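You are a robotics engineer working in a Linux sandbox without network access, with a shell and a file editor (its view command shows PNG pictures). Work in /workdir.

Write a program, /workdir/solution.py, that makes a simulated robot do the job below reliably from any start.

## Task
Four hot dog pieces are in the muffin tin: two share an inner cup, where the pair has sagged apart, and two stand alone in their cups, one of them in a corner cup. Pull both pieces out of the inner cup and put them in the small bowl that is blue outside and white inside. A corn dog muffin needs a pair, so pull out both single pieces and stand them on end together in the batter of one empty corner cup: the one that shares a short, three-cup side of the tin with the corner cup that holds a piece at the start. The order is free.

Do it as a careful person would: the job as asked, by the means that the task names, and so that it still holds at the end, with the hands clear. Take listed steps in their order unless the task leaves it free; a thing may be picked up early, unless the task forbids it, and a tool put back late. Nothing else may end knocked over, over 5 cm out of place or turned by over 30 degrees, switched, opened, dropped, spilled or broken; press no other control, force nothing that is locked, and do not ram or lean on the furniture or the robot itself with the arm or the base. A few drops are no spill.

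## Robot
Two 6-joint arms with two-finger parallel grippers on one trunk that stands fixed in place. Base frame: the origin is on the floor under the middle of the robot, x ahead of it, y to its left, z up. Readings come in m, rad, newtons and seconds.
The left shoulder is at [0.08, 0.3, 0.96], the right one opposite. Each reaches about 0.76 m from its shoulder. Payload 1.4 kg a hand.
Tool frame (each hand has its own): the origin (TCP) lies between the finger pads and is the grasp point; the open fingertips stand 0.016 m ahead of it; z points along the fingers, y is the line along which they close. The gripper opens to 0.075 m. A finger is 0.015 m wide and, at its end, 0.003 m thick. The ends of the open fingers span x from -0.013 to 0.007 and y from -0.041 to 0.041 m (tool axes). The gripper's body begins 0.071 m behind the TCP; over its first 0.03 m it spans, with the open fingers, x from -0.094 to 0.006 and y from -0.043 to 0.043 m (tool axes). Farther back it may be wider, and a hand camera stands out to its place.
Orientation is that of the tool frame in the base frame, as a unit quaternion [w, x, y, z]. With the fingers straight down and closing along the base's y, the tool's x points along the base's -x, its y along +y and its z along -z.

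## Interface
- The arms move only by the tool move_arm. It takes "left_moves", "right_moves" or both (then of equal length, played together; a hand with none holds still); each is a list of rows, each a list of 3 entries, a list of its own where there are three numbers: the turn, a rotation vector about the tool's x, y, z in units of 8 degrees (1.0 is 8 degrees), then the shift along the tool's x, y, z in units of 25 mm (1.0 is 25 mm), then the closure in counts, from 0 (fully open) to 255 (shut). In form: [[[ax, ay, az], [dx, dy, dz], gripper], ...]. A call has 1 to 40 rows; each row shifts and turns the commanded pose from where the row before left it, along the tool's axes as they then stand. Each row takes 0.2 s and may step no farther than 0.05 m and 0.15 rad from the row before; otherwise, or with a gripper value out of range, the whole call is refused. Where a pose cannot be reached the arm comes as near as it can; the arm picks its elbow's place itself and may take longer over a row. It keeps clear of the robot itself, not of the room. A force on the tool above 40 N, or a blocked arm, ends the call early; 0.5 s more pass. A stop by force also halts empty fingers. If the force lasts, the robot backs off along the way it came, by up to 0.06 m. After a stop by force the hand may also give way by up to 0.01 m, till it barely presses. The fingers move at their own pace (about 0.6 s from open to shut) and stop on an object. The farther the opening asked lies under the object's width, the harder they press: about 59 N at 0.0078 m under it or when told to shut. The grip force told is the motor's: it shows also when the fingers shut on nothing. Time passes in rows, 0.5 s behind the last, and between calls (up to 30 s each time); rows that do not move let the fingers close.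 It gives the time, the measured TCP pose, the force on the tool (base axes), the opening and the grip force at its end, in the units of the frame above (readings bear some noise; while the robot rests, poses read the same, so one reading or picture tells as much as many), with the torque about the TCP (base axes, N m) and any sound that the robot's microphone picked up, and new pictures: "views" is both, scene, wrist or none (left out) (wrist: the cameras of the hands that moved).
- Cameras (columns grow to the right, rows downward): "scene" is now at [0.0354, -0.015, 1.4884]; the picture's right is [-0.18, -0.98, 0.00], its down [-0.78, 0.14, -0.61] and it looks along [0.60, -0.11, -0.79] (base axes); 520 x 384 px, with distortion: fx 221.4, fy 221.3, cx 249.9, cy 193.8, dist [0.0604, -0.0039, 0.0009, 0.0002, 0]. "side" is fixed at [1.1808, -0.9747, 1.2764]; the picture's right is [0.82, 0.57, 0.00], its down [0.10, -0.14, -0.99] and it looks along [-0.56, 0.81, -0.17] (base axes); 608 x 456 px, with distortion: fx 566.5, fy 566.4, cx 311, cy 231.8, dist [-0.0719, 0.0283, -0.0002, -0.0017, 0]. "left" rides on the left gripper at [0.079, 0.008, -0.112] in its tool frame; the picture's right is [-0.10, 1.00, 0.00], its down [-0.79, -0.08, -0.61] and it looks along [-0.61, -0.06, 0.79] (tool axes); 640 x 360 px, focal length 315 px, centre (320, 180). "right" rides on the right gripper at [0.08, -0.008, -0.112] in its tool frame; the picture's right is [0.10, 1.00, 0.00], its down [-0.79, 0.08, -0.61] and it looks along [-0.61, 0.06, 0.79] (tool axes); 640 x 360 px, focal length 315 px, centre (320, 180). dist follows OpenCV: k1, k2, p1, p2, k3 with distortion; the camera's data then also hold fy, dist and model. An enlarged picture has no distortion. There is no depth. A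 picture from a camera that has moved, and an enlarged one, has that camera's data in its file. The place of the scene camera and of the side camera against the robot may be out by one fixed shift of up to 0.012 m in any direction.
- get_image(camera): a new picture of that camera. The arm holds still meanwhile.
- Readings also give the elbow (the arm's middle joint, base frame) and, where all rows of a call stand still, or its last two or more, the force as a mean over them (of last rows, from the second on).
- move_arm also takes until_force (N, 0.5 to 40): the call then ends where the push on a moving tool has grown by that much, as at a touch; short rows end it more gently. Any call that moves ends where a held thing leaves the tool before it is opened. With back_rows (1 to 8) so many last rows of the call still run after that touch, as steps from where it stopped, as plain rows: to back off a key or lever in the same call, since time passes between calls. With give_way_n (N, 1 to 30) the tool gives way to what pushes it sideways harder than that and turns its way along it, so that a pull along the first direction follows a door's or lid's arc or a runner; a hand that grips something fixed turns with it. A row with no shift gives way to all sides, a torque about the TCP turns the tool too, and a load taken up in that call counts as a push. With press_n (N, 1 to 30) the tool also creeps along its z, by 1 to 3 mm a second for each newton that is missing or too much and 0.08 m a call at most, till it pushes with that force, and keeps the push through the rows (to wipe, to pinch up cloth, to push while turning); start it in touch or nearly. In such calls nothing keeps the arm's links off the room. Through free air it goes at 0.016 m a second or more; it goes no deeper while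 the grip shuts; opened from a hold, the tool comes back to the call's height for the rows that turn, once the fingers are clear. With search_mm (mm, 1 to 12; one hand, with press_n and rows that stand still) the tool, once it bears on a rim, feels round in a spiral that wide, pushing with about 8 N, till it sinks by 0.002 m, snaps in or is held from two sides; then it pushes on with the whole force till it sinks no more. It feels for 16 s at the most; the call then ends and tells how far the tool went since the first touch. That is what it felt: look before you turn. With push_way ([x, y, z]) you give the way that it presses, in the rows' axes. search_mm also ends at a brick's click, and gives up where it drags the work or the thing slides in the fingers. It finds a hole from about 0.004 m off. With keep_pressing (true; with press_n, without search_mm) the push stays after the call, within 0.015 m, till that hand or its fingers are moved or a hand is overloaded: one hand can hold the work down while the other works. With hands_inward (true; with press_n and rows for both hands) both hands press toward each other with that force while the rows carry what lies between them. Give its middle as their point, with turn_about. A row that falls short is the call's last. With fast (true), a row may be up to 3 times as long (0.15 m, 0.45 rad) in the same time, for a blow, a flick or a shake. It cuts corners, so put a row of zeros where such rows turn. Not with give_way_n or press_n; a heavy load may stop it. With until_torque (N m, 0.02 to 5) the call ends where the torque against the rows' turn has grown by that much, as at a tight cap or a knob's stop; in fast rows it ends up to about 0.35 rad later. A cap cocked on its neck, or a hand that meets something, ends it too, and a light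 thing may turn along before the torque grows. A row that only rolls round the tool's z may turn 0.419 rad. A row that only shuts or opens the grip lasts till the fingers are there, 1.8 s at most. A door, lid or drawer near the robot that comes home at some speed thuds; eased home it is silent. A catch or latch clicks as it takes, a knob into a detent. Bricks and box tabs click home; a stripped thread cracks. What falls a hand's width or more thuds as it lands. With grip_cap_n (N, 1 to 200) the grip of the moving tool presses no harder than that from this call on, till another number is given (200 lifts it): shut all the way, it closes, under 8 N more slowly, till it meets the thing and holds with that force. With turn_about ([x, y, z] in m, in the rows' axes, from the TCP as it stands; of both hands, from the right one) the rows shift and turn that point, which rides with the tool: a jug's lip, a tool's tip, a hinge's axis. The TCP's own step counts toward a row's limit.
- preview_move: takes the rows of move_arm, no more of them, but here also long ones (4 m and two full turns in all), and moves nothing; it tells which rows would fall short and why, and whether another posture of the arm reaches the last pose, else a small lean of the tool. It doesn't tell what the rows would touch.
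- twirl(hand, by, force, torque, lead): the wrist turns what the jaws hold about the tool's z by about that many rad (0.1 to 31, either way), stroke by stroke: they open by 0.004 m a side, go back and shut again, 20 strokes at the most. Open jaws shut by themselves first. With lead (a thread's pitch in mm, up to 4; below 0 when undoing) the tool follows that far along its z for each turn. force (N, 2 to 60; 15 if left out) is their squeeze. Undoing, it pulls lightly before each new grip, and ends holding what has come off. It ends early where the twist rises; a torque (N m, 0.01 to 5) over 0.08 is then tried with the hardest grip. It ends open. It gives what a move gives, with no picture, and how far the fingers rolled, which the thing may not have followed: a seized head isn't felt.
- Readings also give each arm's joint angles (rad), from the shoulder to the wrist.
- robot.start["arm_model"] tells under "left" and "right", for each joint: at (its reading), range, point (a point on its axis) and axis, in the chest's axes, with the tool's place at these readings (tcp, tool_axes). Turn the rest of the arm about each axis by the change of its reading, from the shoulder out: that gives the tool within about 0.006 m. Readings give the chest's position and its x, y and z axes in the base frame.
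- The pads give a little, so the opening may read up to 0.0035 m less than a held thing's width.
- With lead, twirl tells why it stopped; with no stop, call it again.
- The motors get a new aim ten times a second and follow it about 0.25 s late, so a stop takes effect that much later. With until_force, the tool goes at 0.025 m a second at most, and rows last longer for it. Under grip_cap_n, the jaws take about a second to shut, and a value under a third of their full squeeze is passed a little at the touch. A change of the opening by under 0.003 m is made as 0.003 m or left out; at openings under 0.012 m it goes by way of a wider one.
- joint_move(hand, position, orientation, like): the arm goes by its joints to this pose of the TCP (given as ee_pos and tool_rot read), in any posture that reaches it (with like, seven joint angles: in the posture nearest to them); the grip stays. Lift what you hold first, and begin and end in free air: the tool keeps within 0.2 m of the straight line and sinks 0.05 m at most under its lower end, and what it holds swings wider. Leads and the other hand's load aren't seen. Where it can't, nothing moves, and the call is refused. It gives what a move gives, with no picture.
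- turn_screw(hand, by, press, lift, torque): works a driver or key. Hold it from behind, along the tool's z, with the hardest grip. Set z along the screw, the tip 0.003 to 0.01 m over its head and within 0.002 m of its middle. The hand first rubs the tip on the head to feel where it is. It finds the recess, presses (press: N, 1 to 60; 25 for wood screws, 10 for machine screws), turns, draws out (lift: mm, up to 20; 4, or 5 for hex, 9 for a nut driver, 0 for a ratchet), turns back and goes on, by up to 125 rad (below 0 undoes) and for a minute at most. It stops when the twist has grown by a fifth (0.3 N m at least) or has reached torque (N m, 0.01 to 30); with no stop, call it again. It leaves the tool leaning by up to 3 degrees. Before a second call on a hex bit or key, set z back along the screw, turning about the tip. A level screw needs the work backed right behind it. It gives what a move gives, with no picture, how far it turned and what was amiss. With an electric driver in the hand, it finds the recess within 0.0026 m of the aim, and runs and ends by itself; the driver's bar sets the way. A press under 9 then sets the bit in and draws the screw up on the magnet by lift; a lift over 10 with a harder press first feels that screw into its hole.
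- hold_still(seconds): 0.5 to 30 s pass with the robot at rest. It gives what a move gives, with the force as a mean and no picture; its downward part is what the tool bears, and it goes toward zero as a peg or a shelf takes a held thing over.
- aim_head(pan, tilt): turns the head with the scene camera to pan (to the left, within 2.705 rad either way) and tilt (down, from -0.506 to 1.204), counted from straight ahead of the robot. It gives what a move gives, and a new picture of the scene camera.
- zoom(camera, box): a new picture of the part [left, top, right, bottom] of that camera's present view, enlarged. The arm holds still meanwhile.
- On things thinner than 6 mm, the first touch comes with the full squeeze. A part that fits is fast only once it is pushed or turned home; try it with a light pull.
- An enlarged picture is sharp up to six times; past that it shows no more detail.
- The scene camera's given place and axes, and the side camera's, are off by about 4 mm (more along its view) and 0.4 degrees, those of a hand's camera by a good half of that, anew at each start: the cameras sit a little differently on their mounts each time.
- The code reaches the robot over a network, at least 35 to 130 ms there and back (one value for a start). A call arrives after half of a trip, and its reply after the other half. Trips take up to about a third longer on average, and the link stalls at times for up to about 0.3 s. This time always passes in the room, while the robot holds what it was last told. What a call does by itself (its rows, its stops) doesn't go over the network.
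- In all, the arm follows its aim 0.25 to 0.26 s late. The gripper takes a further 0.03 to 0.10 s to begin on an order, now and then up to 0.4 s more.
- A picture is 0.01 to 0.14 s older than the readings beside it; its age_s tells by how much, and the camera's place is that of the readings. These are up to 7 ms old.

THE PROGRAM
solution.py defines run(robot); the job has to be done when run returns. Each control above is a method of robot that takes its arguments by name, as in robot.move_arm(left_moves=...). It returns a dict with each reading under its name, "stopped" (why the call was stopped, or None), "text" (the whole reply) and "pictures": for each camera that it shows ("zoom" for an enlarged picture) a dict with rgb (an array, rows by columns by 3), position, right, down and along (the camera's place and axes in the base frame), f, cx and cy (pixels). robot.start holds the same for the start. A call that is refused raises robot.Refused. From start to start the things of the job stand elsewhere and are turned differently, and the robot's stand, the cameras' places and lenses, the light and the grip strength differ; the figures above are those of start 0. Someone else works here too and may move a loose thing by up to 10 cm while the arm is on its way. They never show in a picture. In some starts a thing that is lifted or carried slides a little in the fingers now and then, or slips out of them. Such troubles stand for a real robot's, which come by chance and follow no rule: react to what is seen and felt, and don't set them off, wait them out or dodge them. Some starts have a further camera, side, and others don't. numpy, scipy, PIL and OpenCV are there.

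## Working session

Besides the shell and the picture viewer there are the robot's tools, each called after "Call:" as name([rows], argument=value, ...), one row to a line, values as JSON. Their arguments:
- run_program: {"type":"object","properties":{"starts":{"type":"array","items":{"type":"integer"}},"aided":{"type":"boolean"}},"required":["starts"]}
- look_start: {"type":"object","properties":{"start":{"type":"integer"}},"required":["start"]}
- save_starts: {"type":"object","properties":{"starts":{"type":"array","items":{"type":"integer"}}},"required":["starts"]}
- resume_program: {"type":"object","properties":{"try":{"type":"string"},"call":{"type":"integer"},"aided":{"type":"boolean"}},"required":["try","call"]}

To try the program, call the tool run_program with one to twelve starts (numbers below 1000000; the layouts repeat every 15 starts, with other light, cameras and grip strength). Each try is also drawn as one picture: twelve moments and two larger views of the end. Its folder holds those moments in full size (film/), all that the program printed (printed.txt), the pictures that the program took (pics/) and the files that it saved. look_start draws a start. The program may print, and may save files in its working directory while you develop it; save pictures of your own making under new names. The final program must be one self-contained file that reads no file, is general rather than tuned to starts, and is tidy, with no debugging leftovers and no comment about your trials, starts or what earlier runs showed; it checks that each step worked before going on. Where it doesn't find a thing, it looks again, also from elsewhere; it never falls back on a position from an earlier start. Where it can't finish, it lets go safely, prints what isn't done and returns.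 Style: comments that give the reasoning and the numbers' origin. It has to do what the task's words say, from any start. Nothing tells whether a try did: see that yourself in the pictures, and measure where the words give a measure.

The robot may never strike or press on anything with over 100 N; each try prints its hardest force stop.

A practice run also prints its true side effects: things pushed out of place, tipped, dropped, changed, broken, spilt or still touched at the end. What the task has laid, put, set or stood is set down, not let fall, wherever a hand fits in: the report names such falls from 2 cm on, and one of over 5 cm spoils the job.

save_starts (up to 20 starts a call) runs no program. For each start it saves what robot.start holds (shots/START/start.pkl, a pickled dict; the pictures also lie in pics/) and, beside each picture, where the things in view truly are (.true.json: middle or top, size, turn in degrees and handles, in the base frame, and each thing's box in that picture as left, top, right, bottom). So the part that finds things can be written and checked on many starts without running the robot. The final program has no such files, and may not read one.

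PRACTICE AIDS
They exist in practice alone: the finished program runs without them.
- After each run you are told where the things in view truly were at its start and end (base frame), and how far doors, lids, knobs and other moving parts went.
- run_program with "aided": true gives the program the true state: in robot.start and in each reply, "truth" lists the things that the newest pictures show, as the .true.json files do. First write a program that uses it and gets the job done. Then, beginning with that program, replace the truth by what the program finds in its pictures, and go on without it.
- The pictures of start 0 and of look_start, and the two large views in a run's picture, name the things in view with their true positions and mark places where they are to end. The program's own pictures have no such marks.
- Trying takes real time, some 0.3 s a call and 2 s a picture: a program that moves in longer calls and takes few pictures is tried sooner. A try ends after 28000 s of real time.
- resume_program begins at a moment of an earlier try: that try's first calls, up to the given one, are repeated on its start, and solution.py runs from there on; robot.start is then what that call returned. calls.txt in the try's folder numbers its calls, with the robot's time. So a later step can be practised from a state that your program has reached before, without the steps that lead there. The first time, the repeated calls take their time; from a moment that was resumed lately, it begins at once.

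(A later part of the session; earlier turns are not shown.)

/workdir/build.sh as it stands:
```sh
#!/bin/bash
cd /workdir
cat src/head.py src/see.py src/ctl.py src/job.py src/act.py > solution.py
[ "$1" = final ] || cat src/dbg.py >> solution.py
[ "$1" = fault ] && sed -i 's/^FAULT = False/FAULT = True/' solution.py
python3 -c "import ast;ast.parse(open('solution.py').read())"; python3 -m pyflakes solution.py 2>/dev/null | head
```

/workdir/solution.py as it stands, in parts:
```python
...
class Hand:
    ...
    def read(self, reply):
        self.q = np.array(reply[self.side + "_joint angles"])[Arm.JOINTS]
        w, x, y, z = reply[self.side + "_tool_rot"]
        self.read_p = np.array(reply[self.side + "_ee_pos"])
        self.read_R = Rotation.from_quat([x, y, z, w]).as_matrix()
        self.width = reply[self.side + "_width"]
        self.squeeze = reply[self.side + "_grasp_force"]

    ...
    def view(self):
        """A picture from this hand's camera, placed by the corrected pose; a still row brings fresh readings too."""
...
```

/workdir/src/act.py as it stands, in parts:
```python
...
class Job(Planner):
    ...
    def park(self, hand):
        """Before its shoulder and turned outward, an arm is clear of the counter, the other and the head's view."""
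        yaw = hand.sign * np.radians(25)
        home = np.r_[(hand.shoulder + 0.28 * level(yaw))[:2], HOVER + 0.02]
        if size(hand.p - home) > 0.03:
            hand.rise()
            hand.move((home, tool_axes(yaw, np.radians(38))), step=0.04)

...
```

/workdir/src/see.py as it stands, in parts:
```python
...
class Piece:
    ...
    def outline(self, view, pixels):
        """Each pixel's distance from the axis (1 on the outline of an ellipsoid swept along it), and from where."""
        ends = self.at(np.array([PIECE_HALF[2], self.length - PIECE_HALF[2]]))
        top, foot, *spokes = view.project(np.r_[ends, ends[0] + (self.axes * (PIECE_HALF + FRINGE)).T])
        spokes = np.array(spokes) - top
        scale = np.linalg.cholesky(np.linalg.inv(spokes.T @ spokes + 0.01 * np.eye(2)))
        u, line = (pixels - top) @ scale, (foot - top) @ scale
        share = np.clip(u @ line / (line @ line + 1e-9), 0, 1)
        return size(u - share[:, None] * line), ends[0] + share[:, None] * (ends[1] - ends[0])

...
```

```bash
            self.brightest = np.maximum(self.brightest, view.rgb.mean(2))
            error = mount_error(view, self.brightest, self.read_p, self.read_R)
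            if error is not None:
                self.mount = error
        view.p += self.read_R @ self.mount
        R = self.R @ self.read_R.T
        view.displace(R, self.p - R @ self.read_p)
        mask_gripper(view, self.p, self.R, self.width)
        return view

    def register(self, view, thing, spread, least):
        """Corrects the hand's pose and the view by where the thing shows; False if it is not where expected."""
        for seed in range(3):
            (R, t), quality = fit_rims(view, thing, self.p, spread, seed)
            p = R.T @ (self.p - t)
            if quality > least and size(p - self.p) < 3.5 * spread[0]:
                view.displace(R.T, -R.T @ t)
                self.shift, self.twist = p - self.read_p, self.read_R.T @ R.T @ self.R
                return True
        return False
EOF
cat > src/job.py <<'EOF'


# ---------------------------------------------------------------------------------------------------------------------
# Planning: every pose is the cheapest of a fan of headings and tilts. A cost term is (deviation / what is harmless)
# squared, so sums under about 4 are comfortable; a pose that collides or is out of reach costs infinity.
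# ---------------------------------------------------------------------------------------------------------------------

TILTS = np.radians(np.arange(10, 66, 2.5))          # the arms reach the counter only with the fingers tilted forward
SWINGS = np.radians(np.arange(-52.5, 53, 7.5))      # headings, either side of the line from the shoulder
FINGER_POINTS = 64                                  # the first so many of hand_points lie on the fingers


def pad_point(depth):
    """The point on the middle line of the wedge-shaped pads so far from their tip (tool frame)."""
    return np.array([0.004, 0, 0.016]) - depth * np.array([0.37, 0, 0.93])


def hand_points(width):
    """Balls that stand for the gripper (tool frame). The camera hangs under a tilted hand and often comes lowest.

    Their radii grow with the distance from the fingertips, for the 3 degrees that the hand may be turned wrong.
    """
    back = np.array([0, 0.006, 0.013, 0.022, 0.033, 0.046, 0.06, 0.078])
    fingers = [np.c_[x, side * (width / 2 + thickness), TIP[2] - back] for side in (1, -1)
               for x in (TIP[0] + 0 * back, 0.001 - 0.9 * back) for thickness in (0 * back, 0.003 + 0.27 * back)]
    body = [[0.006, y, z] for y in (-0.043, -0.02, 0, 0.02, 0.043) for z in (-0.071, -0.1, -0.13)]
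    stalk = [[x, 0, -0.118] for x in (0.025, 0.045, 0.065)]
    camera = [[0.083, y, -0.118] for y in (-0.018, 0, 0.018)]
    points = np.concatenate(fingers + [body, stalk, camera])
    radii = 0.001 + 0.05 * size((points - TIP)[:, ::2])
    radii[-len(camera):] += 0.014
    return points, radii


def off_line(a, b):
    """The angle between two lines with these headings."""
    return np.abs((a - b + np.pi / 2) % np.pi - np.pi / 2)


def beyond(value, allowed, scale):
    """Cost of what a value has over the allowed."""
    return (np.maximum(value - allowed, 0) / scale) ** 2


def cheapest(cost, p, R):
    return cost.min(), p[cost.argmin()], R[cost.argmin()]


class Grasp:
    """A hand's pose and opening round a piece; across means by its edges instead of its faces."""

    def __init__(self, hand, piece, p, R, opening, across=False):
        self.hand, self.piece, self.p, self.R, self.opening, self.across = hand, piece, p, R, opening, across

    def held(self):
        """The piece in the tool frame once the fingers have shut, which squares it to them and centres it."""
        piece = self.piece
        depth = piece.length if piece.lean < SLANTED else 0.01      # it turns about its foot, or about the grip
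        pivot, up = (piece.at(depth) - self.p) @ self.R * [1, 0, 1], unit(piece.up @ self.R * [1, 0, 1])
        return Piece(pivot + depth * up, up, np.cross(up, CLOSING) if self.across else CLOSING, piece.length)


class Planner:
    """What is known of the counter, and the poses for moving its pieces. A cup of None stands for the bowl."""

    def __init__(self, hands, counter):
        self.hands, self.counter = hands, counter
        self.pieces = {}                    # by name, those that are not in the bowl
        self.pair, self.singles = [], []    # their names
        self.goal = None                    # the corner cup that the singles go to
        self.in_bowl = []                   # where pieces were set down in the bowl, from its middle

    def others(self, *names):
        return [piece for name, piece in self.pieces.items() if name not in names]

    def cup_of(self, piece):
        return self.counter.tin.cup_at(piece.at(0.7 * piece.length))

    @staticmethod
    def reach_cost(hand, p, R):
        """A nearly straight elbow leaves no reserve for corrections."""
        q, miss = hand.joints_for(p, R)
        elbow = q[:, Arm.ELBOW]
        return np.where((miss < 0.001) & (elbow > 0.56), beyond(-elbow, -0.85, 0.2), np.inf)

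    def pose_cost(self, cost, hand, p, R, width, pieces):
        """Adds collisions and reach for the poses worth the work. All but the fingers should keep 15 mm clear."""
        cost = np.where(cost < 60, cost, np.inf)
        live = np.isfinite(cost)
        points, radii = hand_points(width)
        points = p[live, None] + points @ R[live].transpose(0, 2, 1)
        gaps = np.min([self.counter.clearance(points)] + [piece.distance(points) for piece in pieces], 0) - radii
        cost[live] += np.where(gaps.min(1) > -0.001, beyond(-gaps[:, FINGER_POINTS:].min(1), -0.015, 0.01), np.inf)
        live = np.isfinite(cost)
        if live.any():
            cost[live] += self.reach_cost(hand, p[live], R[live])
        return cost

    def headroom(self, p, R, width):
        """How far the fingers could still go down from each pose."""
        points = p[:, None] + hand_points(width)[0][:FINGER_POINTS] @ R.transpose(0, 2, 1)
        return (points[..., 2] - self.counter.height(points)).min(1)

    def grasps(self, hand, piece, others, across, slack):
        """The best grasp for each tilt, 1 cm under the piece's top, the open fingers slack wider than it."""
        yaw, tilt = grid(heading(piece.top - hand.shoulder) + SWINGS, TILTS)
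        R, point = tool_axes(yaw, tilt), piece.at(0.01)
        closing = R[:, :, 1]
        sideways, forward = closing @ piece.up, level(yaw) @ piece.up

        # The fingers turn a piece square from up to some 45 degrees. By its edges it can twist out, so that costs more
        # than handing it on through a cup.
        by_edges, by_faces = np.abs(closing @ piece.axes[:, :2]).T
        skew = np.arctan2(by_faces, by_edges) if across else np.arctan2(by_edges, by_faces)
        cost = (skew / 0.5) ** 2 + (skew / 0.8) ** 8 + ((tilt - 0.6) / 0.5) ** 2 + 4 * across + 0.024 / slack - 1
        opening = slack + (0.02 if across else 0.01)
        if piece.lean < SLANTED:
            # The hand is centred over the foot and opened wider, so that closing rights a piece that leans sideways.
            # If it also leans forward, it would slide off the finger.
            shift = np.clip(sideways * (piece.length - 0.015), -(OPEN - opening) / 2, (OPEN - opening) / 2)
            cost += (sideways * forward / 0.15) ** 2
        else:
            shift = np.zeros(len(R))
            cost += (sideways / 0.35) ** 2 + (sideways / 0.6) ** 8
        widest = abs(shift[cost.argmin()])
        opening, shift = opening + 2 * widest, np.clip(shift, -widest, widest)

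        # The piece goes as deep between the pads as the ground allows; for one that lies flat, the tips nearly touch.
        margin = 0.003 if point[2] - self.counter.height(point) > 0.012 else 0.0005
        p, depths = np.zeros((len(R), 3)), np.zeros(len(R))
        for depth in (0.004, 0.006, 0.008, 0.01, 0.012, 0.014):
            there = point - shift[:, None] * closing - R @ pad_point(depth)
            fits = (self.headroom(there, R, opening) > margin) | (depths == 0)
            p[fits], depths[fits] = there[fits], depth
        lift = np.maximum(margin - self.headroom(p, R, opening), 0)
        p += lift[:, None] * UP
        cost += ((0.014 - depths) / 0.012) ** 2 + (lift / 0.002) ** 2

        cost = self.pose_cost(cost, hand, p, R, opening, others)
        best = cost.reshape(len(TILTS), -1).argmin(1) + len(SWINGS) * np.arange(len(TILTS))
        return [(cost[k], Grasp(hand, piece, p[k], R[k], opening, across)) for k in best if np.isfinite(cost[k])]

    def stand_pose(self, hand, name, held, cup):
        """Cost and pose for standing a held piece on a cup's floor: batter holds only what is deep and upright.

        A piece taken up lying may not come upright at any tilt. It is then leant on the rim, to be taken anew.
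        """
        centre = self.counter.tin.cups[cup]
        mates = [piece for piece in self.others(name) if self.cup_of(piece) == cup]
        plumb = np.arctan2(-held.up[0], -held.up[2]) % (2 * np.pi)      # the tilt that makes it upright
        tilts = np.r_[plumb + np.radians([0, -4, 4, -8, 8]), TILTS[np.abs(TILTS - plumb) > 0.17]]
        yaw, tilt = grid(heading(centre - hand.shoulder) + SWINGS, tilts)
        R, side, lean = tool_axes(yaw, tilt), level(yaw + np.pi / 2), np.abs(tilt - plumb)
        cost = np.minimum((lean / 0.06) ** 2, 8 + 20 * lean) + (off_line(yaw, self.counter.tin.yaw) / 1.2) ** 2
        cost[lean > (0.25 if mates else LYING)] = np.inf
        foot = np.tile(np.r_[centre[:2], CUP_FLOOR - 0.001], (len(R), 1))
        if mates:
            # Face to face, with 1 cm between them for a finger to open in, and within the cup's floor.
            mate = mates[0].at(0.012)
            apart = 0.0105 + mates[0].half_width(side) + held.half_width(CLOSING)
            foot[:, :2] = (mate - side * (apart * np.sign(side @ (mate - centre)))[:, None])[:, :2]
            cost += np.minimum((off_line(yaw + np.pi / 2, heading(mates[0].face)) / 0.25) ** 2, 3)
            cost += beyond(size((foot - centre)[:, :2]), 0.016, 0.003)
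        else:
            leaning = lean > 0.2
            if cup == self.goal and name in self.singles:
                foot[~leaning] += 0.01 * side[~leaning]     # leaves room for the second
            # A leaning piece is set where it just touches the rim, or else with its foot off the floor.
            lean, half = np.clip(lean, 0.2, LYING), held.half_width(np.cross(held.up, CLOSING))
            offset = np.clip(CUP_RIM - half / np.cos(lean) - (TIN_TOP - CUP_FLOOR) * np.tan(lean), -0.01, 0.012)
            over_rim = TIN_TOP + half / np.sin(lean) - (CUP_RIM - offset) / np.tan(lean)
            foot[leaning] += (offset[:, None] * unit(R @ held.up * [1, 1, 0]))[leaning]
            foot[leaning, 2] = np.maximum(over_rim, CUP_FLOOR)[leaning]
        p, opening = foot - R @ held.foot, 2 * held.half_width(CLOSING) + 0.006
        p[:, 2] += np.maximum(0.001 - self.headroom(p, R, opening), 0)
        strangers = [piece for piece in self.others(name) if piece not in mates]
        return cheapest(self.pose_cost(cost, hand, p, R, opening, strangers), p, R)

    def bowl_pose(self, hand, name, held):
        """Cost and pose for setting a held piece down 3 mm over the bowl's floor, beside what is already there."""
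        bowl = self.counter.bowl
        yaw, tilt, back, aside = grid(heading(bowl.centre - hand.shoulder) + SWINGS[1::2], TILTS[::2],
                                      [0, 0.02], [-0.015, 0.015])
        R, opening = tool_axes(yaw, tilt), 2 * held.half_width(CLOSING) + 0.015
        up = R @ held.up
        spot = bowl.centre - back[:, None] * level(yaw) + aside[:, None] * level(yaw + np.pi / 2)
        p = spot - R @ held.at(0.75 * held.length)
        axis = p[:, None] + held.at(np.linspace(0, held.length, 5)) @ R.transpose(0, 2, 1)
        p[:, 2] -= (axis[..., 2] - bowl.floor(axis)).min(1) - 0.003 - 0.004 * size(up[:, :2])
        fall = np.maximum(0.006 - self.headroom(p, R, opening), 0)
        p[:, 2] += fall
        # Best is a piece that leans 20 degrees toward the hand: the camera then clears the rim.
        cost = np.minimum(size(up + 0.35 * level(yaw) - UP) / 0.5, 1.5) ** 2 + back / 0.02 + (fall / 0.008) ** 2
        for offset in self.in_bowl:
            cost += beyond(-size((spot - bowl.centre - offset)[:, :2]), -0.02, 0.01)
        return cheapest(self.pose_cost(cost, hand, p, R, opening, self.others(name)), p, R)

    def placing(self, hand, name, held, cup):
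        return self.bowl_pose(hand, name, held) if cup is None else self.stand_pose(hand, name, held, cup)

    def route(self, name, piece, cup):
        """The grasp, by either hand, that costs least together with setting the piece down; and that cost."""
        ends = [piece, piece.reversed()] if piece.lean > LYING else [piece]
        grasps = [option for hand in self.hands for end in ends for across in (False, True) for slack in (0.024, 0.012)
                  for option in self.grasps(hand, end, self.others(name), across, slack)]
        best, tried = (np.inf, None), set()
        for cost, grasp in sorted(grasps, key=lambda option: option[0]):
            held = grasp.held()
            kind = grasp.hand, round(np.arctan2(held.up[0], held.up[2]) / 0.04)     # held alike, set down alike
            if cost < best[0] and kind not in tried:
                tried.add(kind)
                total = cost + self.placing(grasp.hand, name, held, cup)[0]
                if total < best[0]:
                    best = total, grasp
        return best

    def free_cups(self, name):
        """Cups with no other piece in or on them, those first that both arms reach best."""
        cups = self.counter.tin.cups
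        free = [k for k, cup in enumerate(cups) if all(piece.distance(cup) > CUP_RIM for piece in self.others(name))]
        return sorted(free, key=lambda k: max(size(cups[k] - hand.shoulder) for hand in self.hands))

    def plan(self, name):
        """The next grasp for a piece, or None, and the cup to take it to.

        Where no hand reaches both ends well, it is stood in a free cup on the way, for the other hand to take on.
        """
        piece, target = self.pieces[name], self.goal if name in self.singles else None
        best = *self.route(name, piece, target), target
        for cup in self.free_cups(name)[:3]:
            if best[0] > 4 and cup != target:
                top = np.r_[self.counter.tin.cups[cup][:2], CUP_FLOOR + piece.length]
                onward = 2 + self.route(name, Piece(top, UP, CLOSING, piece.length), target)[0]
                if onward < best[0]:
                    cost, grasp = self.route(name, piece, cup)
                    if cost + onward < best[0]:
                        best = cost + onward, grasp, cup
        return best[1:]

    def press_plan(self):
        """A grasp round both singles, with the fingertips just over the tin, or None."""
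        a, b = (self.pieces[name] for name in self.singles)
        between, middle = (a.at(0.012) - b.at(0.012)) * [1, 1, 0], (a.at(0.012) + b.at(0.012)) / 2
        facing = heading(a.face + b.face * np.sign(a.face @ b.face))
        opening = min(size(between) + a.half_width(unit(between)) + b.half_width(unit(between)) + 0.024, OPEN)
        plans = []
        for hand in self.hands:
            yaw, tilt = grid(heading(middle - hand.shoulder) + SWINGS, TILTS)
            R = tool_axes(yaw, tilt)
            p = middle - R @ pad_point(0.014)
            p[:, 2] = TIN_TOP + 0.004 - (R @ TIP)[:, 2]
            cost = (level(yaw) @ between / 0.004) ** 2 + ((tilt - 0.6) / 0.5) ** 2
            cost += (off_line(yaw + np.pi / 2, facing) / 0.6) ** 2
            plans.append((*cheapest(self.pose_cost(cost, hand, p, R, opening, []), p, R), hand))
        cost, p, R, hand = min(plans, key=lambda plan: plan[0])
        return Grasp(hand, None, p, R, opening) if np.isfinite(cost) else None
EOF
cat > src/act.py <<'EOF'


# ---------------------------------------------------------------------------------------------------------------------
# The job
# ---------------------------------------------------------------------------------------------------------------------

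# Expected errors (shift, turn) for the rim fits. A hand is read about 1 cm and 3 degrees off, and that changes by half
# as much between postures; the bowl's one circle tells little about turns. The scene camera is off by under a degree,
# so there it is mainly the thing's own place that is sought.
FIRST_FIT = np.array([0.01] * 3 + [0.05] * 3)
NEXT_FIT = np.array([0.006] * 3 + [0.025] * 3)
BOWL_FIT = np.array([0.008] * 3 + [0.015] * 3)
SCENE_TIN_FIT = np.array([0.008, 0.008, 0.006, 0.01, 0.01, 0.04])
SCENE_BOWL_FIT = np.array([0.012, 0.012, 0.003, 0.002, 0.002, 0.002])

TOGETHER = 0.005        # a gap that is within what the pictures can tell from touching
MOST_STEPS = 24         # the job takes 6 to 8, and a fallen piece about 3 more
MOST_SETBACKS = 8


class Job(Planner):
    def __init__(self, robot):
        super().__init__([Hand(robot, "left"), Hand(robot, "right")], Counter())
        self.robot = robot
        self.scene = None                           # the scene camera's whole view
        self.scene_fix = np.eye(3), np.zeros(3)     # corrects its pose so that the tin lies level at its height
        self.views = {}                             # for each piece, the enlarged scene view it was last found in
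        self.bowl_red = 0
        self.load = None                            # name, grasp, the piece in the tool frame, the cup it goes to
        self.presses = self.setbacks = 0

    # Finding the tin and the bowl

    def park(self, hand):
        """Before its shoulder and turned outward, the arm is clear of the counter, the other arm and the head's view."""
        yaw = hand.sign * np.radians(25)
        home = np.r_[(hand.shoulder + 0.28 * level(yaw))[:2], HOVER + 0.02]
        if size(hand.p - home) > 0.03:
            hand.rise()
            hand.move((home, tool_axes(yaw, np.radians(38))), step=0.04)

    def zoom(self, centre, half):
        """An enlarged scene view of the box with this centre and these half sides."""
        pixels = self.scene.project(centre + np.array(grid(*[(-h, h) for h in half])).T)
        box = np.clip([np.floor(pixels.min(0)), np.ceil(pixels.max(0))], 0, self.scene.red.shape[::-1])
        try:
            view = View(self.robot.zoom(camera="scene", box=box.astype(int).ravel().tolist())["pictures"]["zoom"])
        except self.robot.Refused as refusal:
            raise Setback(f"no enlarged picture: {refusal}") from None
        view.displace(*self.scene_fix)
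        return view

    def candidates(self, known, spot):
        """Places to try: where the thing was last seen, then what the head spots ahead, left, right and lower."""
        if known:
            yield known
        for pan, tilt in ((0, 0.8), (0.35, 0.85), (-0.35, 0.85), (0, 1.0)):
            self.scene = View(self.robot.aim_head(pan=pan, tilt=tilt)["pictures"]["scene"])
            yield from spot(self.scene)

    def locate_tin(self):
        """Finds the tin and returns its enlarged view."""
        old = self.counter.tin
        for guess in self.candidates(old, spot_tins):
            self.scene_fix = np.eye(3), np.zeros(3)
            view = self.zoom(guess.centre, np.abs(guess.axes[:, :2]) @ TIN_HALF + 0.025)
            (R, t), quality = fit_rims(view, guess, guess.centre, SCENE_TIN_FIT)
            if quality > 0.76:      # a fit that is off by a whole row has at most 9 of the 12 rims
                break
        else:
            raise Setback("the muffin tin is not to be seen")
        seen = R @ guess.centre + t
        tin = Tin(seen, heading(R @ guess.axes[:, 0]))
        fix = tin.axes @ (R @ guess.axes).T
        self.scene_fix = fix, tin.centre - fix @ seen
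        view.displace(*self.scene_fix)
        if old:     # if it has been moved, its cups keep their numbers and its pieces went along
            if np.cos(tin.yaw - old.yaw) < 0:
                tin = Tin(tin.centre, tin.yaw + np.pi)
            R = tin.axes @ old.axes.T
            for name, piece in self.pieces.items():
                if old.outside(piece.middle) < 0:
                    self.pieces[name] = piece.displaced(R, tin.centre - R @ old.centre)
        self.counter.tin = tin
        return view

    def locate_bowl(self):
        """Finds the bowl, by its size and its blue outside, and returns its enlarged view."""
        for guess in self.candidates(self.counter.bowl, spot_bowls):
            view = self.zoom(guess.centre - 0.03 * UP, [0.1, 0.1, 0.035])
            (R, t), quality = fit_rims(view, guess, guess.centre, SCENE_BOWL_FIT)
            bowl = Bowl(R @ guess.centre + t)
            _, _, wall, inside, blue = bowl.probes(view)
            if quality > 0.7 and np.median(sample(blue, view.project(wall)) - sample(blue, view.project(inside))) > 0.2:
                self.counter.bowl = bowl
                return view
        raise Setback("the blue bowl is not to be seen")

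    def locate_both(self):
        for hand in self.hands:
            self.park(hand)
        return self.locate_tin(), self.locate_bowl()

    # Finding the pieces

    def look(self, hand, target, bearing):
        """A hand's view of the target from about 0.3 m and that far round to its own side; None if there is none."""
        yaw, tilt, distance = grid(-hand.sign * np.radians(np.arange(-15, 71, 5)), np.radians(np.arange(25, 51, 5)),
                                   [0.3, 0.34, 0.38])
        R = tool_axes(yaw, tilt)
        # The picture begins 8 degrees off the fingers' direction and their tips show at 29; the target goes between.
        p = target - distance[:, None] * tool_axes(yaw, tilt + np.radians(23))[:, :, 2] - R @ CAMERA
        cost = ((-hand.sign * yaw - bearing) / 0.25) ** 2 + ((tilt - 0.55) / 0.2) ** 2 + (distance - 0.3) / 0.05
        cost[np.minimum(p, p + R @ CAMERA)[:, 2] < HOVER - 0.025] = np.inf
        cost, p, R = cheapest(cost + self.reach_cost(hand, p, R), p, R)
        if not np.isfinite(cost):
            return None
        hand.move((p, R), step=0.04)
        view = hand.view()
        self_placed = (hand.register(view, self.counter.tin, FIRST_FIT, 0.5)
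                       or hand.register(view, self.counter.bowl, BOWL_FIT, 0.6))
        self.park(hand)
        return view if self_placed else None

    def survey(self, scene, target, centre, radius, expected):
        """The pieces round centre, from the scene view and two hand views; after a setback, from other sides."""
        views = [scene]
        for bearing in np.roll([0.87, 0.6, 0.3], -self.setbacks):
            for hand in self.hands:
                view = len(views) < 3 and self.look(hand, target, bearing)
                if view:
                    views.append(view)
        if len(views) < 3:
            raise Setback("the hands' cameras make out neither the tin nor the bowl")
        return find_pieces(views, self.counter, centre, radius, expected)

    def survey_tin(self, scene):
        """The pieces in and on the tin. The hands aim at the middle of the red that the scene view shows there."""
        tin, height = self.counter.tin, TIN_TOP + 0.015
        rows, columns = np.nonzero(cv2.erode(scene.red, np.ones((3, 3))) > 0.9)
        rays = scene.rays(np.c_[columns, rows].astype(float))
        spots = scene.p + rays * (height - scene.p[2]) / rays[:, 2:]
        spots = spots[tin.outside(spots) < 0]
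        middle = (spots.min(0) + spots.max(0)) / 2 if len(spots) else tin.centre
        expected = [piece for piece in self.others() if tin.outside(piece.middle) < 0]
        found = self.survey(scene, np.r_[middle[:2], height], tin.centre, 0.21, expected)
        return [piece for piece in found if tin.outside(piece.middle) < 0.01]

    def name_pieces(self, found):
        """Tells the pair from the singles by their cups, and the goal from the single in a corner."""
        cups = [self.cup_of(piece) for piece in found]
        pair, singles = ([k for k, cup in enumerate(cups) if cup is not None and cups.count(cup) == n] for n in (2, 1))
        corners = [cups[k] for k in singles if cups[k] in CORNER_MATES]
        if len(pair) != 2 or len(singles) != 2 or len(corners) != 1:
            raise Setback("a pair and two single pieces, one in a corner cup, are not what is seen")
        self.goal = CORNER_MATES[corners[0]]
        pair.sort(key=lambda k: found[k].lean)      # the upright one first: that makes room to right the other
        singles.sort(key=lambda k: cups[k] != corners[0])
        self.pair = ["upright piece of the pair", "sagging piece of the pair"]
        self.singles = ["single piece from the corner", "other single piece"]
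        for name, k in zip(self.pair + self.singles, pair + singles):
            # The foot is hidden, but an upright piece stands on the floor. A leaning one is taken to be short, so that
            # it is set down too deep, where it slides in the fingers, rather than too high.
            piece = found[k]
            length = (piece.top[2] - CUP_FLOOR) / piece.up[2] if piece.lean < UPRIGHT else 0.05
            self.pieces[name] = Piece(piece.top, piece.up, piece.face, np.clip(length, 0.045, 0.068))

    def note(self, name, piece, scene):
        """Takes over a new pose, but keeps the known length."""
        length = self.pieces[name].length
        top = piece.top if piece.lean < LYING else piece.middle + piece.up * length / 2
        self.pieces[name], self.views[name] = Piece(top, piece.up, piece.face, length), scene

    def update(self):
        """Looks at everything afresh, and so checks what the last step did."""
        scene, bowl_view = self.locate_both()
        found = self.survey_tin(scene)
        if not self.pieces:
            self.name_pieces(found)
        # The root favours "one piece went far and the others stayed" over "several shifted a little".
        names = list(self.pieces)
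        moved = np.array([[size(old.at(0.015) - new.at(0.015)) for new in found] for old in self.others()])
        rows, columns = linear_sum_assignment(np.sqrt(moved.reshape(len(names), -1)))
        for row, column in zip(rows, columns):
            self.note(names[row], found[column], scene)
        red = self.counter.bowl.red_area(bowl_view)
        for row, name in enumerate(names):
            if row not in rows:
                self.account_for(name, red)
        self.bowl_red = red

    def account_for(self, name, red):
        """A piece that has left the tin shows as new red in the bowl (3 to 8 cm²), or is sought on the counter."""
        bowl, last = self.counter.bowl, self.pieces[name].middle
        arrived = name in self.pair and bowl.radius(last) < 0.15 and red > self.bowl_red + 0.0002
        if not arrived:
            place = np.r_[last[:2], WORKTOP + 0.02]
            scene = self.zoom(place, [0.17, 0.17, 0.02])
            nearby = [piece for piece in self.others() if size(piece.middle - place) < 0.12]
            strays = [piece for piece in self.survey(scene, place, place, 0.16, nearby)
                      if all(size(piece.middle - other.middle) > 0.012 for other in self.others(name))]
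            if strays:
                self.note(name, min(strays, key=lambda piece: size(piece.middle - place)), scene)
                return
            # It may also lie behind the first piece, or have pushed that out of sight.
            arrived = name in self.pair and bowl.radius(last) < BOWL_RIM and red > 0.0001
        if not arrived:
            raise Setback(f"the {name} is not to be seen")
        self.in_bowl.append(self.pieces.pop(name).foot - bowl.centre)

    # Handling them

    @staticmethod
    def hover(hand, p, R, back, height):
        """A view from over p and a little back, in nearly the final posture, so that its correction holds there."""
        hand.move((np.r_[p[:2], height] - back * level(heading(R[:, 2])), R))
        return hand.view()

    def approach(self, grasp):
        hand = grasp.hand
        view = self.hover(hand, grasp.p, grasp.R, 0.05, max(grasp.p[2], TIN_TOP + 0.02) + 0.065)
        if not hand.register(view, self.counter.tin, NEXT_FIT, 0.45):
            if self.counter.tin.outside(grasp.p) < 0:
                raise Setback("the tin is not where it was")
            hand.register(view, self.counter.bowl, BOWL_FIT, 0.5)
        return view

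    def pick(self, name, grasp, cup):
        piece, hand, R = self.pieces[name], grasp.hand, grasp.R
        seen, match = fit_piece(piece, [self.approach(grasp), self.views[name]], self.counter, CLOSE, self.others(name))
        if match < 0.5 or size(seen.middle - piece.middle) > 0.008:
            raise Setback(f"the {name} is not where it was")
        depth = (piece.top - grasp.piece.at(0.01)) @ piece.up
        p = grasp.p + (seen.at(depth) - piece.at(depth)) * [1, 1, 0]
        hand.jaws(grasp.opening)
        if piece.lean < SLANTED and grasp.opening > 0.055:
            # Wide-open tips sweep over the cup's rim as they close, so they go the last bit down only when inside it.
            hand.lower(p + 0.003 * UP, R)
            hand.narrow(0.026)
            hand.creep(p, R)
        else:
            hand.lower(p - 0.0015 * UP * (piece.lean > LYING), R)   # a lying piece is too thin to stop short of
        hand.pinch(grasp.across)
        grasp.across = hand.width > 0.013
        grasp.p = grasp.p + (hand.p - p) * UP
        self.load = name, grasp, grasp.held(), cup
        hand.rise()

    def put(self):
        name, grasp, held, target = self.load
        hand = grasp.hand
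        if hand.squeeze < HELD / 2:
            raise Setback(f"the {name} is not in the fingers")
        for cup in [target] + self.free_cups(name)[:4]:
            cost, p, R = self.placing(hand, name, held, cup)
            if np.isfinite(cost):
                break
        else:
            self.put_back()
            raise Setback(f"the {hand.side} hand finds no place for the {name}")
        what, thing, spread, back = (("bowl", self.counter.bowl, BOWL_FIT, 0.03) if cup is None else
                                     ("tin", self.counter.tin, NEXT_FIT, 0.01))
        view = self.hover(hand, p, R, back, HOVER)
        if not hand.register(view, thing, spread, 0.45):
            self.locate_both()
            raise Setback(f"the {what} is not where it was")
        # The same picture shows the whole piece, and so whether it has slid in the fingers.
        seen, match = fit_piece(held.displaced(hand.R, hand.p), [view], self.counter, IN_HAND, self.others(name))
        if match > 0.5:
            held = seen.displaced(hand.R.T, -hand.R.T @ hand.p)
            cost, *pose = self.placing(hand, name, held, cup)
            if np.isfinite(cost):
                p, R = pose
        hand.move((np.r_[p[:2], HOVER], R))
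        hand.lower(p, R)
        self.release(held, 0.015 if cup is None else 0.006)

    def release(self, held, slack):
        """Opens only by slack till the fingers are up, so that they push nothing beside the piece."""
        name, hand = self.load[0], self.load[1].hand
        placed = held.displaced(hand.R, hand.p)
        self.pieces[name] = Piece(placed.top, placed.up, placed.face, self.pieces[name].length)
        self.load = None
        hand.jaws(hand.width + slack)
        hand.rise()
        hand.jaws(OPEN)

    def put_back(self):
        _, grasp, held, _ = self.load
        grasp.hand.rise()
        grasp.hand.move((np.r_[grasp.p[:2], HOVER], grasp.R))
        grasp.hand.lower(grasp.p, grasp.R)
        self.release(held, 0.01)

    def press_together(self):
        """Closes the gap that the finger needed: shuts round both singles till they just touch."""
        self.presses += 1
        grasp = self.press_plan()
        if grasp is None:
            raise Setback("neither hand gets round both single pieces")
        hand = grasp.hand
        self.approach(grasp)
        hand.jaws(grasp.opening)
        hand.lower(grasp.p, grasp.R)
        closing, pieces = hand.R[:, 1], [self.pieces[name] for name in self.singles]
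        halves = [piece.half_width(closing) for piece in pieces]
        hand.narrow(2 * sum(halves) + 0.003)
        if hand.squeeze < HELD:
            hand.jaws(2 * sum(halves) - 0.001)
        hand.steady_squeeze()
        hand.jaws(hand.width + 0.012)
        # The next look starts from where they should now be: either side of the TCP, and righted.
        order = np.sign((pieces[0].top - pieces[1].top) @ closing)
        for name, piece, offset in zip(self.singles, pieces, (order * halves[1], -order * halves[0])):
            top = piece.top + closing * (offset - (piece.top - hand.p) @ closing)
            self.pieces[name] = Piece(top, piece.up - closing * (piece.up @ closing), piece.face, piece.length)
        hand.rise()
        hand.jaws(OPEN)

    # The course of the job

    def stands(self, name):
        """Whether this is a single that stands in the goal cup, its foot well down in the batter."""
        piece = self.pieces[name]
        return (name in self.singles and self.cup_of(piece) == self.goal and piece.lean < UPRIGHT
                and piece.foot[2] < CUP_FLOOR + 0.012)

    def gap(self):
        """Between the singles, near their tops."""
        a, b = (self.pieces[name] for name in self.singles)
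        between = (a.at(0.012) - b.at(0.012)) * [1, 1, 0]
        return size(between) - a.half_width(unit(between)) - b.half_width(unit(between))

    def todo(self):
        """The pieces still to be moved, one that is in the goal cup's way first."""
        names = [name for name in self.pieces if not self.stands(name)]
        return sorted(names, key=lambda name: self.cup_of(self.pieces[name]) != self.goal)

    def step(self):
        """Does the next thing that is missing; False if a fresh look shows nothing more to do."""
        if self.load:
            self.put()
            return True
        self.update()
        for name in self.todo():
            grasp, cup = self.plan(name)
            if grasp:
                self.pick(name, grasp, cup)
                self.put()
                return True
        if self.todo():
            raise Setback("no hand can take the " + " or the ".join(self.todo()))
        if self.gap() > TOGETHER and self.presses < 2:
            self.press_together()
            return True
        return False

    def recover(self):
        """After a setback: feels whether the load is still held, lets go of anything else, and lifts both hands."""
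        if self.load:
            name, grasp, held, _ = self.load
            if grasp.hand.steady_squeeze() < HELD / 2:
                self.pieces[name] = held.displaced(grasp.hand.R, grasp.hand.p)      # it will be sought under there
                self.load = None
        for hand in self.hands:
            empty = not self.load or hand is not self.load[1].hand
            if empty and hand.width < 0.024:
                hand.jaws(hand.width + 0.012)
            with suppress(Setback):
                hand.rise()
            if empty and hand.closure:
                hand.jaws(OPEN)

    def prepare(self):
        """The hands begin lower than the counter and close to its edge: back off, then up, then a first picture."""
        for hand in self.hands:
            back = hand.p - [0.02, 0, 0]
            hand.move((back, hand.R), (np.r_[back[:2], max(back[2], WORKTOP + 0.08)], hand.R))
            self.park(hand)
            hand.view()

    def do(self):
        """True if the last look showed nothing more to do. Otherwise a held piece is put back and the arms park."""
        with suppress(Setback):
            self.prepare()
        for _ in range(MOST_STEPS):
            try:
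                if not self.step():
                    return True
            except Setback as setback:
                print("Setback:", setback)
                self.recover()
                self.setbacks += 1
                if self.setbacks == MOST_SETBACKS:
                    break
        if self.load:
            with suppress(Setback):
                self.put_back()
        for hand in self.hands:
            with suppress(Setback):
                self.park(hand)
        return False

    def undone(self):
        if not self.pieces:
            return ["the pieces were not found, and nothing was moved"]
        missing = [f"the {name} is not in the bowl" if name in self.pair else
                   f"the {name} does not stand in the corner cup" for name in self.todo()]
        return missing or (["the single pieces stand apart"] if self.gap() > TOGETHER else [])


def run(robot):
    job = Job(robot)
    checked = job.do()
    missing = job.undone() or ([] if checked else ["the last look at the result"])
    print("Not done: " + "; ".join(missing) if missing else "Done.")
EOF
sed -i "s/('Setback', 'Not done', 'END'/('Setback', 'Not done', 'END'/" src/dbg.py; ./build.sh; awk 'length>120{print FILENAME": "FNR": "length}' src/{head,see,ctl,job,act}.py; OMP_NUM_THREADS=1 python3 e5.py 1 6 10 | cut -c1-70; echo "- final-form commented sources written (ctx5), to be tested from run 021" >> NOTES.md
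```

```text
src/see.py: 332: 122
src/act.py: 35: 121
1 [0.598 0.15 ] [0.518, -0.202]
    A l o43    6/38>None  -48/55 c0.9 l24 2.7s
    B l o75   -6/35>0    0/24 c0.0 l0 7.0s
    B r o34    4/38>None   27/50 c0.1 l13 2.2s
    C l o39   -7/35>0    0/33 c0.0 l0 0.8s
    D l o42  -20/35>0    0/27 c0.0 l0 0.9s
    press l   0/35
6 [0.625 0.1  ] [0.655, -0.218]
    A l o43   10/38>0   -3/31 c0.0 l0 6.5s
    A r o34   -2/35>None   38/55 c0.0 l20 2.0s
    B l o75  -10/38>0   -3/29 c0.0 l0 4.9s
    B r o34   -2/35>None   38/50 c0.0 l15 1.5s
    C l o39   -5/35>0   -3/33 c0.0 l0 0.9s
    D l o43  -18/40>0   -3/32 c0.0 l0 0.9s
    press l  -3/35
10 [ 0.67  -0.056] [0.536, -0.358]
    A r o43   16/48>None  -52/55 c0.0 l15 1.6s
    B r o75   -3/48>None   23/45 c0.1 l12 1.4s
    C r o39   -3/50>0    3/48 c0.0 l0 2.3s
    D l o43  -16/50>2    1/42 c0.0 l0 4.5s
    D r o34    4/45>0    3/45 c0.0 l0 1.5s
    press r   3/35
```

```bash
cd /workdir && python3 - <<'EOF'
def sub(f,a,b):
    s=open(f).read(); assert s.count(a)==1,(f,a,s.count(a)); open(f,'w').write(s.replace(a,b))
sub('src/see.py','"""For each pixel: its distance from the axis, 1 on the outline of an ellipsoid swept along it; and from where."""','"""Each pixel\'s distance from the axis (1 on the outline of an ellipsoid swept along it), and from where."""')
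sub('src/act.py',"Before its shoulder and turned outward, the arm is clear of the counter, the other arm and the head's view.","Before its shoulder and turned outward, an arm is clear of the counter, the other and the head's view.")
EOF
./build.sh; awk 'length>120{print FILENAME": "FNR": "length}' src/{head,see,ctl,job,act}.py; grep -c "FAULT = False" solution.py
```

```text
1
```

Call:
run_program(starts=[2,4,11,5,6,7,8,9,13,26,28,29], aided=true)

```text
start 2: the program ran to its end; ended at 476 s after 285 calls; force stops 0; side effects: none; picture: runs/021_start2/film.png
truly, at the start (base frame, m): hot dog piece middle [0.684, 0.142, 0.943], turned 8.0 degrees; cereal bowl middle [0.624, -0.147, 0.944], turned -143.0 degrees; hot dog piece middle [0.674, 0.106, 0.942], turned 174.0 degrees; hot dog piece middle [0.603, 0.232, 0.941], turned 0.0 degrees; near row first muffin cup top [0.594, 0.046, 0.912], turned 0.0 degrees; hot dog piece middle [0.687, 0.234, 0.945], turned -14.0 degrees; muffin tin middle [0.72, 0.133, 0.925], turned 0.0 degrees
truly, at the end (base frame, m): hot dog piece middle [0.631, -0.135, 0.947], turned 3.0 degrees; cereal bowl middle [0.624, -0.147, 0.944], turned -143.0 degrees; hot dog piece middle [0.619, -0.157, 0.942], turned 164.0 degrees; hot dog piece middle [0.592, 0.043, 0.94], turned -12.0 degrees; near row first muffin cup top [0.594, 0.046, 0.912], turned 0.0 degrees; hot dog piece middle [0.587, 0.029, 0.949], turned -19.0 degrees
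END calls 285 t 476.0 cpu 67 C[-128 -90 940] t8 D[-133 -104 949] t1

start 4: the program ran to its end; ended at 316 s after 190 calls; force stops 0; side effects: none; picture: runs/021_start4/film.png
truly, at the start (base frame, m): hot dog piece middle [0.583, 0.059, 0.943], turned 8.0 degrees; cereal bowl middle [0.556, -0.256, 0.944], turned 30.0 degrees; hot dog piece middle [0.573, 0.023, 0.942], turned 174.0 degrees; hot dog piece middle [0.502, 0.149, 0.941], turned 0.0 degrees; near row first muffin cup top [0.493, -0.037, 0.912], turned 0.0 degrees; hot dog piece middle [0.586, 0.151, 0.945], turned -14.0 degrees; muffin tin middle [0.619, 0.05, 0.925], turned 0.0 degrees
truly, at the end (base frame, m): hot dog piece middle [0.556, -0.242, 0.947], turned 10.0 degrees; cereal bowl middle [0.556, -0.256, 0.944], turned 30.0 degrees; hot dog piece middle [0.562, -0.274, 0.942], turned -167.0 degrees; hot dog piece middle [0.49, -0.038, 0.94], turned -2.0 degrees; near row first muffin cup top [0.493, -0.037, 0.912], turned 0.0 degrees; hot dog piece middle [0.49, -0.051, 0.947], turned -1.0 degrees
END calls 190 t 315.9 cpu 44 C[-129 -89 940] t4 D[-129 -102 947] t3

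start 11: the program ran to its end; ended at 452 s after 261 calls; force stops 0; side effects: none; picture: runs/021_start11/film.png
truly, at the start (base frame, m): hot dog piece middle [0.634, 0.157, 0.943], turned 8.0 degrees; cereal bowl middle [0.599, -0.207, 0.944], turned -166.0 degrees; hot dog piece middle [0.624, 0.121, 0.942], turned 174.0 degrees; hot dog piece middle [0.553, 0.247, 0.941], turned 0.0 degrees; near row first muffin cup top [0.544, 0.061, 0.912], turned 0.0 degrees; hot dog piece middle [0.637, 0.249, 0.945], turned -14.0 degrees; muffin tin middle [0.67, 0.148, 0.925], turned 0.0 degrees
truly, at the end (base frame, m): hot dog piece middle [0.591, -0.21, 0.923], turned 1.0 degrees; cereal bowl middle [0.599, -0.207, 0.944], turned -166.0 degrees; hot dog piece middle [0.616, -0.201, 0.923], turned -150.0 degrees; hot dog piece middle [0.543, 0.063, 0.942], turned -3.0 degrees; near row first muffin cup top [0.544, 0.061, 0.912], turned 0.0 degrees; hot dog piece middle [0.541, 0.05, 0.948], turned -3.0 degrees
END calls 261 t 452.1 cpu 69 C[-127 -85 942] t7 D[-129 -98 948] t2

start 5: the program ran to its end; ended at 443 s after 262 calls; force stops 0; side effects: none; picture: runs/021_start5/film.png
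truly, at the start (base frame, m): hot dog piece middle [0.634, 0.102, 0.943], turned 8.0 degrees; cereal bowl middle [0.594, -0.211, 0.944], turned -52.0 degrees; hot dog piece middle [0.624, 0.066, 0.942], turned 174.0 degrees; hot dog piece middle [0.553, 0.192, 0.941], turned 0.0 degrees; near row first muffin cup top [0.544, 0.006, 0.912], turned 0.0 degrees; hot dog piece middle [0.637, 0.194, 0.945], turned -14.0 degrees; muffin tin middle [0.67, 0.093, 0.925], turned 0.0 degrees
truly, at the end (base frame, m): hot dog piece middle [0.594, -0.233, 0.947], turned -25.0 degrees; cereal bowl middle [0.594, -0.211, 0.944], turned -52.0 degrees; hot dog piece middle [0.584, -0.197, 0.942], turned -148.0 degrees; hot dog piece middle [0.544, 0.009, 0.943], turned -1.0 degrees; near row first muffin cup top [0.544, 0.006, 0.912], turned 0.0 degrees; hot dog piece middle [0.543, -0.004, 0.947], turned -1.0 degrees
END calls 262 t 442.5 cpu 63 C[-126 -84 943] t6 D[-127 -97 947] t2

start 6: the program ran to its end; ended at 394 s after 228 calls; force stops 0; side effects: none; picture: runs/021_start6/film.png
truly, at the start (base frame, m): hot dog piece middle [0.589, 0.109, 0.943], turned 8.0 degrees; cereal bowl middle [0.655, -0.218, 0.944], turned 15.0 degrees; hot dog piece middle [0.579, 0.073, 0.942], turned 174.0 degrees; hot dog piece middle [0.508, 0.199, 0.941], turned 0.0 degrees; near row first muffin cup top [0.499, 0.013, 0.912], turned 0.0 degrees; hot dog piece middle [0.592, 0.201, 0.945], turned -14.0 degrees; muffin tin middle [0.625, 0.1, 0.925], turned 0.0 degrees
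truly, at the end (base frame, m): hot dog piece middle [0.655, -0.209, 0.923], turned 100.0 degrees; cereal bowl middle [0.655, -0.218, 0.944], turned 14.0 degrees; hot dog piece middle [0.65, -0.212, 0.952], turned -141.0 degrees; hot dog piece middle [0.502, 0.016, 0.94], turned -3.0 degrees; near row first muffin cup top [0.499, 0.013, 0.912], turned 0.0 degrees; hot dog piece middle [0.5, 0.003, 0.947], turned -2.0 degrees
END calls 228 t 394.1 cpu 57 C[-123 -85 940] t3 D[-125 -98 947] t4

start 7: the program ran to its end; ended at 465 s after 261 calls; force stops 0; side effects: none; picture: runs/021_start7/film.png
truly, at the start (base frame, m): hot dog piece middle [0.684, 0.198, 0.943], turned 8.0 degrees; cereal bowl middle [0.676, -0.149, 0.944], turned -35.0 degrees; hot dog piece middle [0.674, 0.162, 0.942], turned 174.0 degrees; hot dog piece middle [0.603, 0.288, 0.941], turned 0.0 degrees; near row first muffin cup top [0.594, 0.102, 0.912], turned 0.0 degrees; hot dog piece middle [0.687, 0.29, 0.945], turned -14.0 degrees; muffin tin middle [0.72, 0.189, 0.925], turned 0.0 degrees
truly, at the end (base frame, m): hot dog piece middle [0.674, -0.165, 0.947], turned -17.0 degrees; cereal bowl middle [0.676, -0.149, 0.944], turned -35.0 degrees; hot dog piece middle [0.673, -0.135, 0.942], turned -168.0 degrees; hot dog piece middle [0.592, 0.099, 0.939], turned -9.0 degrees; near row first muffin cup top [0.594, 0.102, 0.912], turned 0.0 degrees; hot dog piece middle [0.596, 0.085, 0.945], turned -8.0 degrees
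END calls 261 t 465.1 cpu 79 C[-128 -91 939] t2 D[-124 -105 945] t3

start 8: the program ran to its end; ended at 426 s after 263 calls; force stops 0; side effects: none; picture: runs/021_start8/film.png
truly, at the start (base frame, m): hot dog piece middle [0.634, 0.09, 0.943], turned 8.0 degrees; cereal bowl middle [0.591, -0.232, 0.944], turned 3.0 degrees; hot dog piece middle [0.624, 0.054, 0.942], turned 174.0 degrees; hot dog piece middle [0.553, 0.18, 0.941], turned 0.0 degrees; near row first muffin cup top [0.544, -0.006, 0.912], turned 0.0 degrees; hot dog piece middle [0.637, 0.182, 0.945], turned -14.0 degrees; muffin tin middle [0.67, 0.081, 0.925], turned 0.0 degrees
truly, at the end (base frame, m): hot dog piece middle [0.596, -0.233, 0.923], turned -42.0 degrees; cereal bowl middle [0.591, -0.232, 0.944], turned 3.0 degrees; hot dog piece middle [0.58, -0.23, 0.923], turned 138.0 degrees; hot dog piece middle [0.541, -0.004, 0.944], turned -2.0 degrees; near row first muffin cup top [0.544, -0.006, 0.912], turned 0.0 degrees; hot dog piece middle [0.541, -0.018, 0.954], turned -13.0 degrees
END calls 263 t 425.9 cpu 62 C[-129 -85 944] t7 D[-129 -99 954] t3

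start 9: the program ran to its end; ended at 378 s after 230 calls; force stops 0; side effects: none; picture: runs/021_start9/film.png
truly, at the start (base frame, m): hot dog piece middle [0.634, 0.052, 0.943], turned 8.0 degrees; cereal bowl middle [0.568, -0.251, 0.944], turned -22.0 degrees; hot dog piece middle [0.624, 0.016, 0.942], turned 174.0 degrees; hot dog piece middle [0.553, 0.142, 0.941], turned 0.0 degrees; near row first muffin cup top [0.544, -0.044, 0.912], turned 0.0 degrees; hot dog piece middle [0.637, 0.144, 0.945], turned -14.0 degrees; muffin tin middle [0.67, 0.043, 0.925], turned 0.0 degrees
truly, at the end (base frame, m): hot dog piece middle [0.566, -0.267, 0.947], turned -26.0 degrees; cereal bowl middle [0.568, -0.251, 0.944], turned -22.0 degrees; hot dog piece middle [0.562, -0.249, 0.923], turned 70.0 degrees; hot dog piece middle [0.543, -0.042, 0.943], turned -5.0 degrees; near row first muffin cup top [0.544, -0.044, 0.912], turned 0.0 degrees; hot dog piece middle [0.544, -0.055, 0.945], turned -6.0 degrees
END calls 230 t 377.8 cpu 54 C[-127 -86 943] t6 D[-126 -99 945] t3

start 13: the program ran to its end; ended at 798 s after 481 calls; force stops 0; side effects: none; picture: runs/021_start13/film.png
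truly, at the start (base frame, m): hot dog piece middle [0.637, 0.159, 0.943], turned 8.0 degrees; cereal bowl middle [0.538, -0.195, 0.944], turned 176.0 degrees; hot dog piece middle [0.627, 0.123, 0.942], turned 174.0 degrees; hot dog piece middle [0.556, 0.249, 0.941], turned 0.0 degrees; near row first muffin cup top [0.547, 0.063, 0.912], turned 0.0 degrees; hot dog piece middle [0.64, 0.251, 0.945], turned -14.0 degrees; muffin tin middle [0.673, 0.15, 0.925], turned 0.0 degrees
truly, at the end (base frame, m): hot dog piece middle [0.55, -0.192, 0.947], turned -38.0 degrees; cereal bowl middle [0.538, -0.195, 0.944], turned 176.0 degrees; hot dog piece middle [0.53, -0.183, 0.942], turned -139.0 degrees; hot dog piece middle [0.542, 0.063, 0.94], turned -3.0 degrees; near row first muffin cup top [0.547, 0.063, 0.912], turned 0.0 degrees; hot dog piece middle [0.543, 0.048, 0.945], turned -4.0 degrees
END calls 481 t 798.2 cpu 102 C[-131 -87 940] t7 D[-130 -102 945] t2

start 26: the program ran to its end; ended at 435 s after 269 calls; force stops 0; side effects: none; picture: runs/021_start26/film.png
truly, at the start (base frame, m): hot dog piece middle [0.634, 0.157, 0.943], turned 8.0 degrees; cereal bowl middle [0.599, -0.207, 0.944], turned -166.0 degrees; hot dog piece middle [0.624, 0.121, 0.942], turned 174.0 degrees; hot dog piece middle [0.553, 0.247, 0.941], turned 0.0 degrees; near row first muffin cup top [0.544, 0.061, 0.912], turned 0.0 degrees; hot dog piece middle [0.637, 0.249, 0.945], turned -14.0 degrees; muffin tin middle [0.67, 0.148, 0.925], turned 0.0 degrees
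truly, at the end (base frame, m): hot dog piece middle [0.589, -0.22, 0.947], turned -19.0 degrees; cereal bowl middle [0.599, -0.207, 0.944], turned -166.0 degrees; hot dog piece middle [0.608, -0.216, 0.923], turned -179.0 degrees; hot dog piece middle [0.542, 0.061, 0.945], turned 3.0 degrees; near row first muffin cup top [0.544, 0.061, 0.912], turned 0.0 degrees; hot dog piece middle [0.544, 0.049, 0.944], turned 2.0 degrees
END calls 269 t 435.2 cpu 68 C[-128 -87 945] t7 D[-126 -99 944] t3

start 28: the program ran to its end; ended at 495 s after 305 calls; force stops 0; side effects: none; picture: runs/021_start28/film.png
truly, at the start (base frame, m): hot dog piece middle [0.637, 0.159, 0.943], turned 8.0 degrees; cereal bowl middle [0.538, -0.195, 0.944], turned 176.0 degrees; hot dog piece middle [0.627, 0.123, 0.942], turned 174.0 degrees; hot dog piece middle [0.556, 0.249, 0.941], turned 0.0 degrees; near row first muffin cup top [0.547, 0.063, 0.912], turned 0.0 degrees; hot dog piece middle [0.64, 0.251, 0.945], turned -14.0 degrees; muffin tin middle [0.673, 0.15, 0.925], turned 0.0 degrees
truly, at the end (base frame, m): hot dog piece middle [0.551, -0.188, 0.947], turned -29.0 degrees; cereal bowl middle [0.538, -0.195, 0.944], turned 176.0 degrees; hot dog piece middle [0.547, -0.208, 0.942], turned -148.0 degrees; hot dog piece middle [0.54, 0.066, 0.941], turned -7.0 degrees; near row first muffin cup top [0.547, 0.063, 0.912], turned 0.0 degrees; hot dog piece middle [0.542, 0.049, 0.949], turned -13.0 degrees
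Setback: the fingers met nothing
END calls 305 t 495.0 cpu 72 C[-133 -85 941] t16 D[-131 -102 949] t8

start 29: the program ran to its end; ended at 423 s after 258 calls; force stops 0; side effects: none; picture: runs/021_start29/film.png
truly, at the start (base frame, m): hot dog piece middle [0.586, 0.109, 0.943], turned 8.0 degrees; cereal bowl middle [0.616, -0.196, 0.944], turned -3.0 degrees; hot dog piece middle [0.576, 0.073, 0.942], turned 174.0 degrees; hot dog piece middle [0.505, 0.199, 0.941], turned 0.0 degrees; near row first muffin cup top [0.496, 0.013, 0.912], turned 0.0 degrees; hot dog piece middle [0.589, 0.201, 0.945], turned -14.0 degrees; muffin tin middle [0.622, 0.1, 0.925], turned 0.0 degrees
truly, at the end (base frame, m): hot dog piece middle [0.609, -0.195, 0.923], turned 60.0 degrees; cereal bowl middle [0.616, -0.196, 0.944], turned -3.0 degrees; hot dog piece middle [0.617, -0.188, 0.943], turned 146.0 degrees; hot dog piece middle [0.494, 0.018, 0.942], turned -3.0 degrees; near row first muffin cup top [0.496, 0.013, 0.912], turned 0.0 degrees; hot dog piece middle [0.494, 0.005, 0.944], turned -2.0 degrees
END calls 258 t 422.8 cpu 69 C[-128 -82 942] t3 D[-128 -95 944] t4
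```

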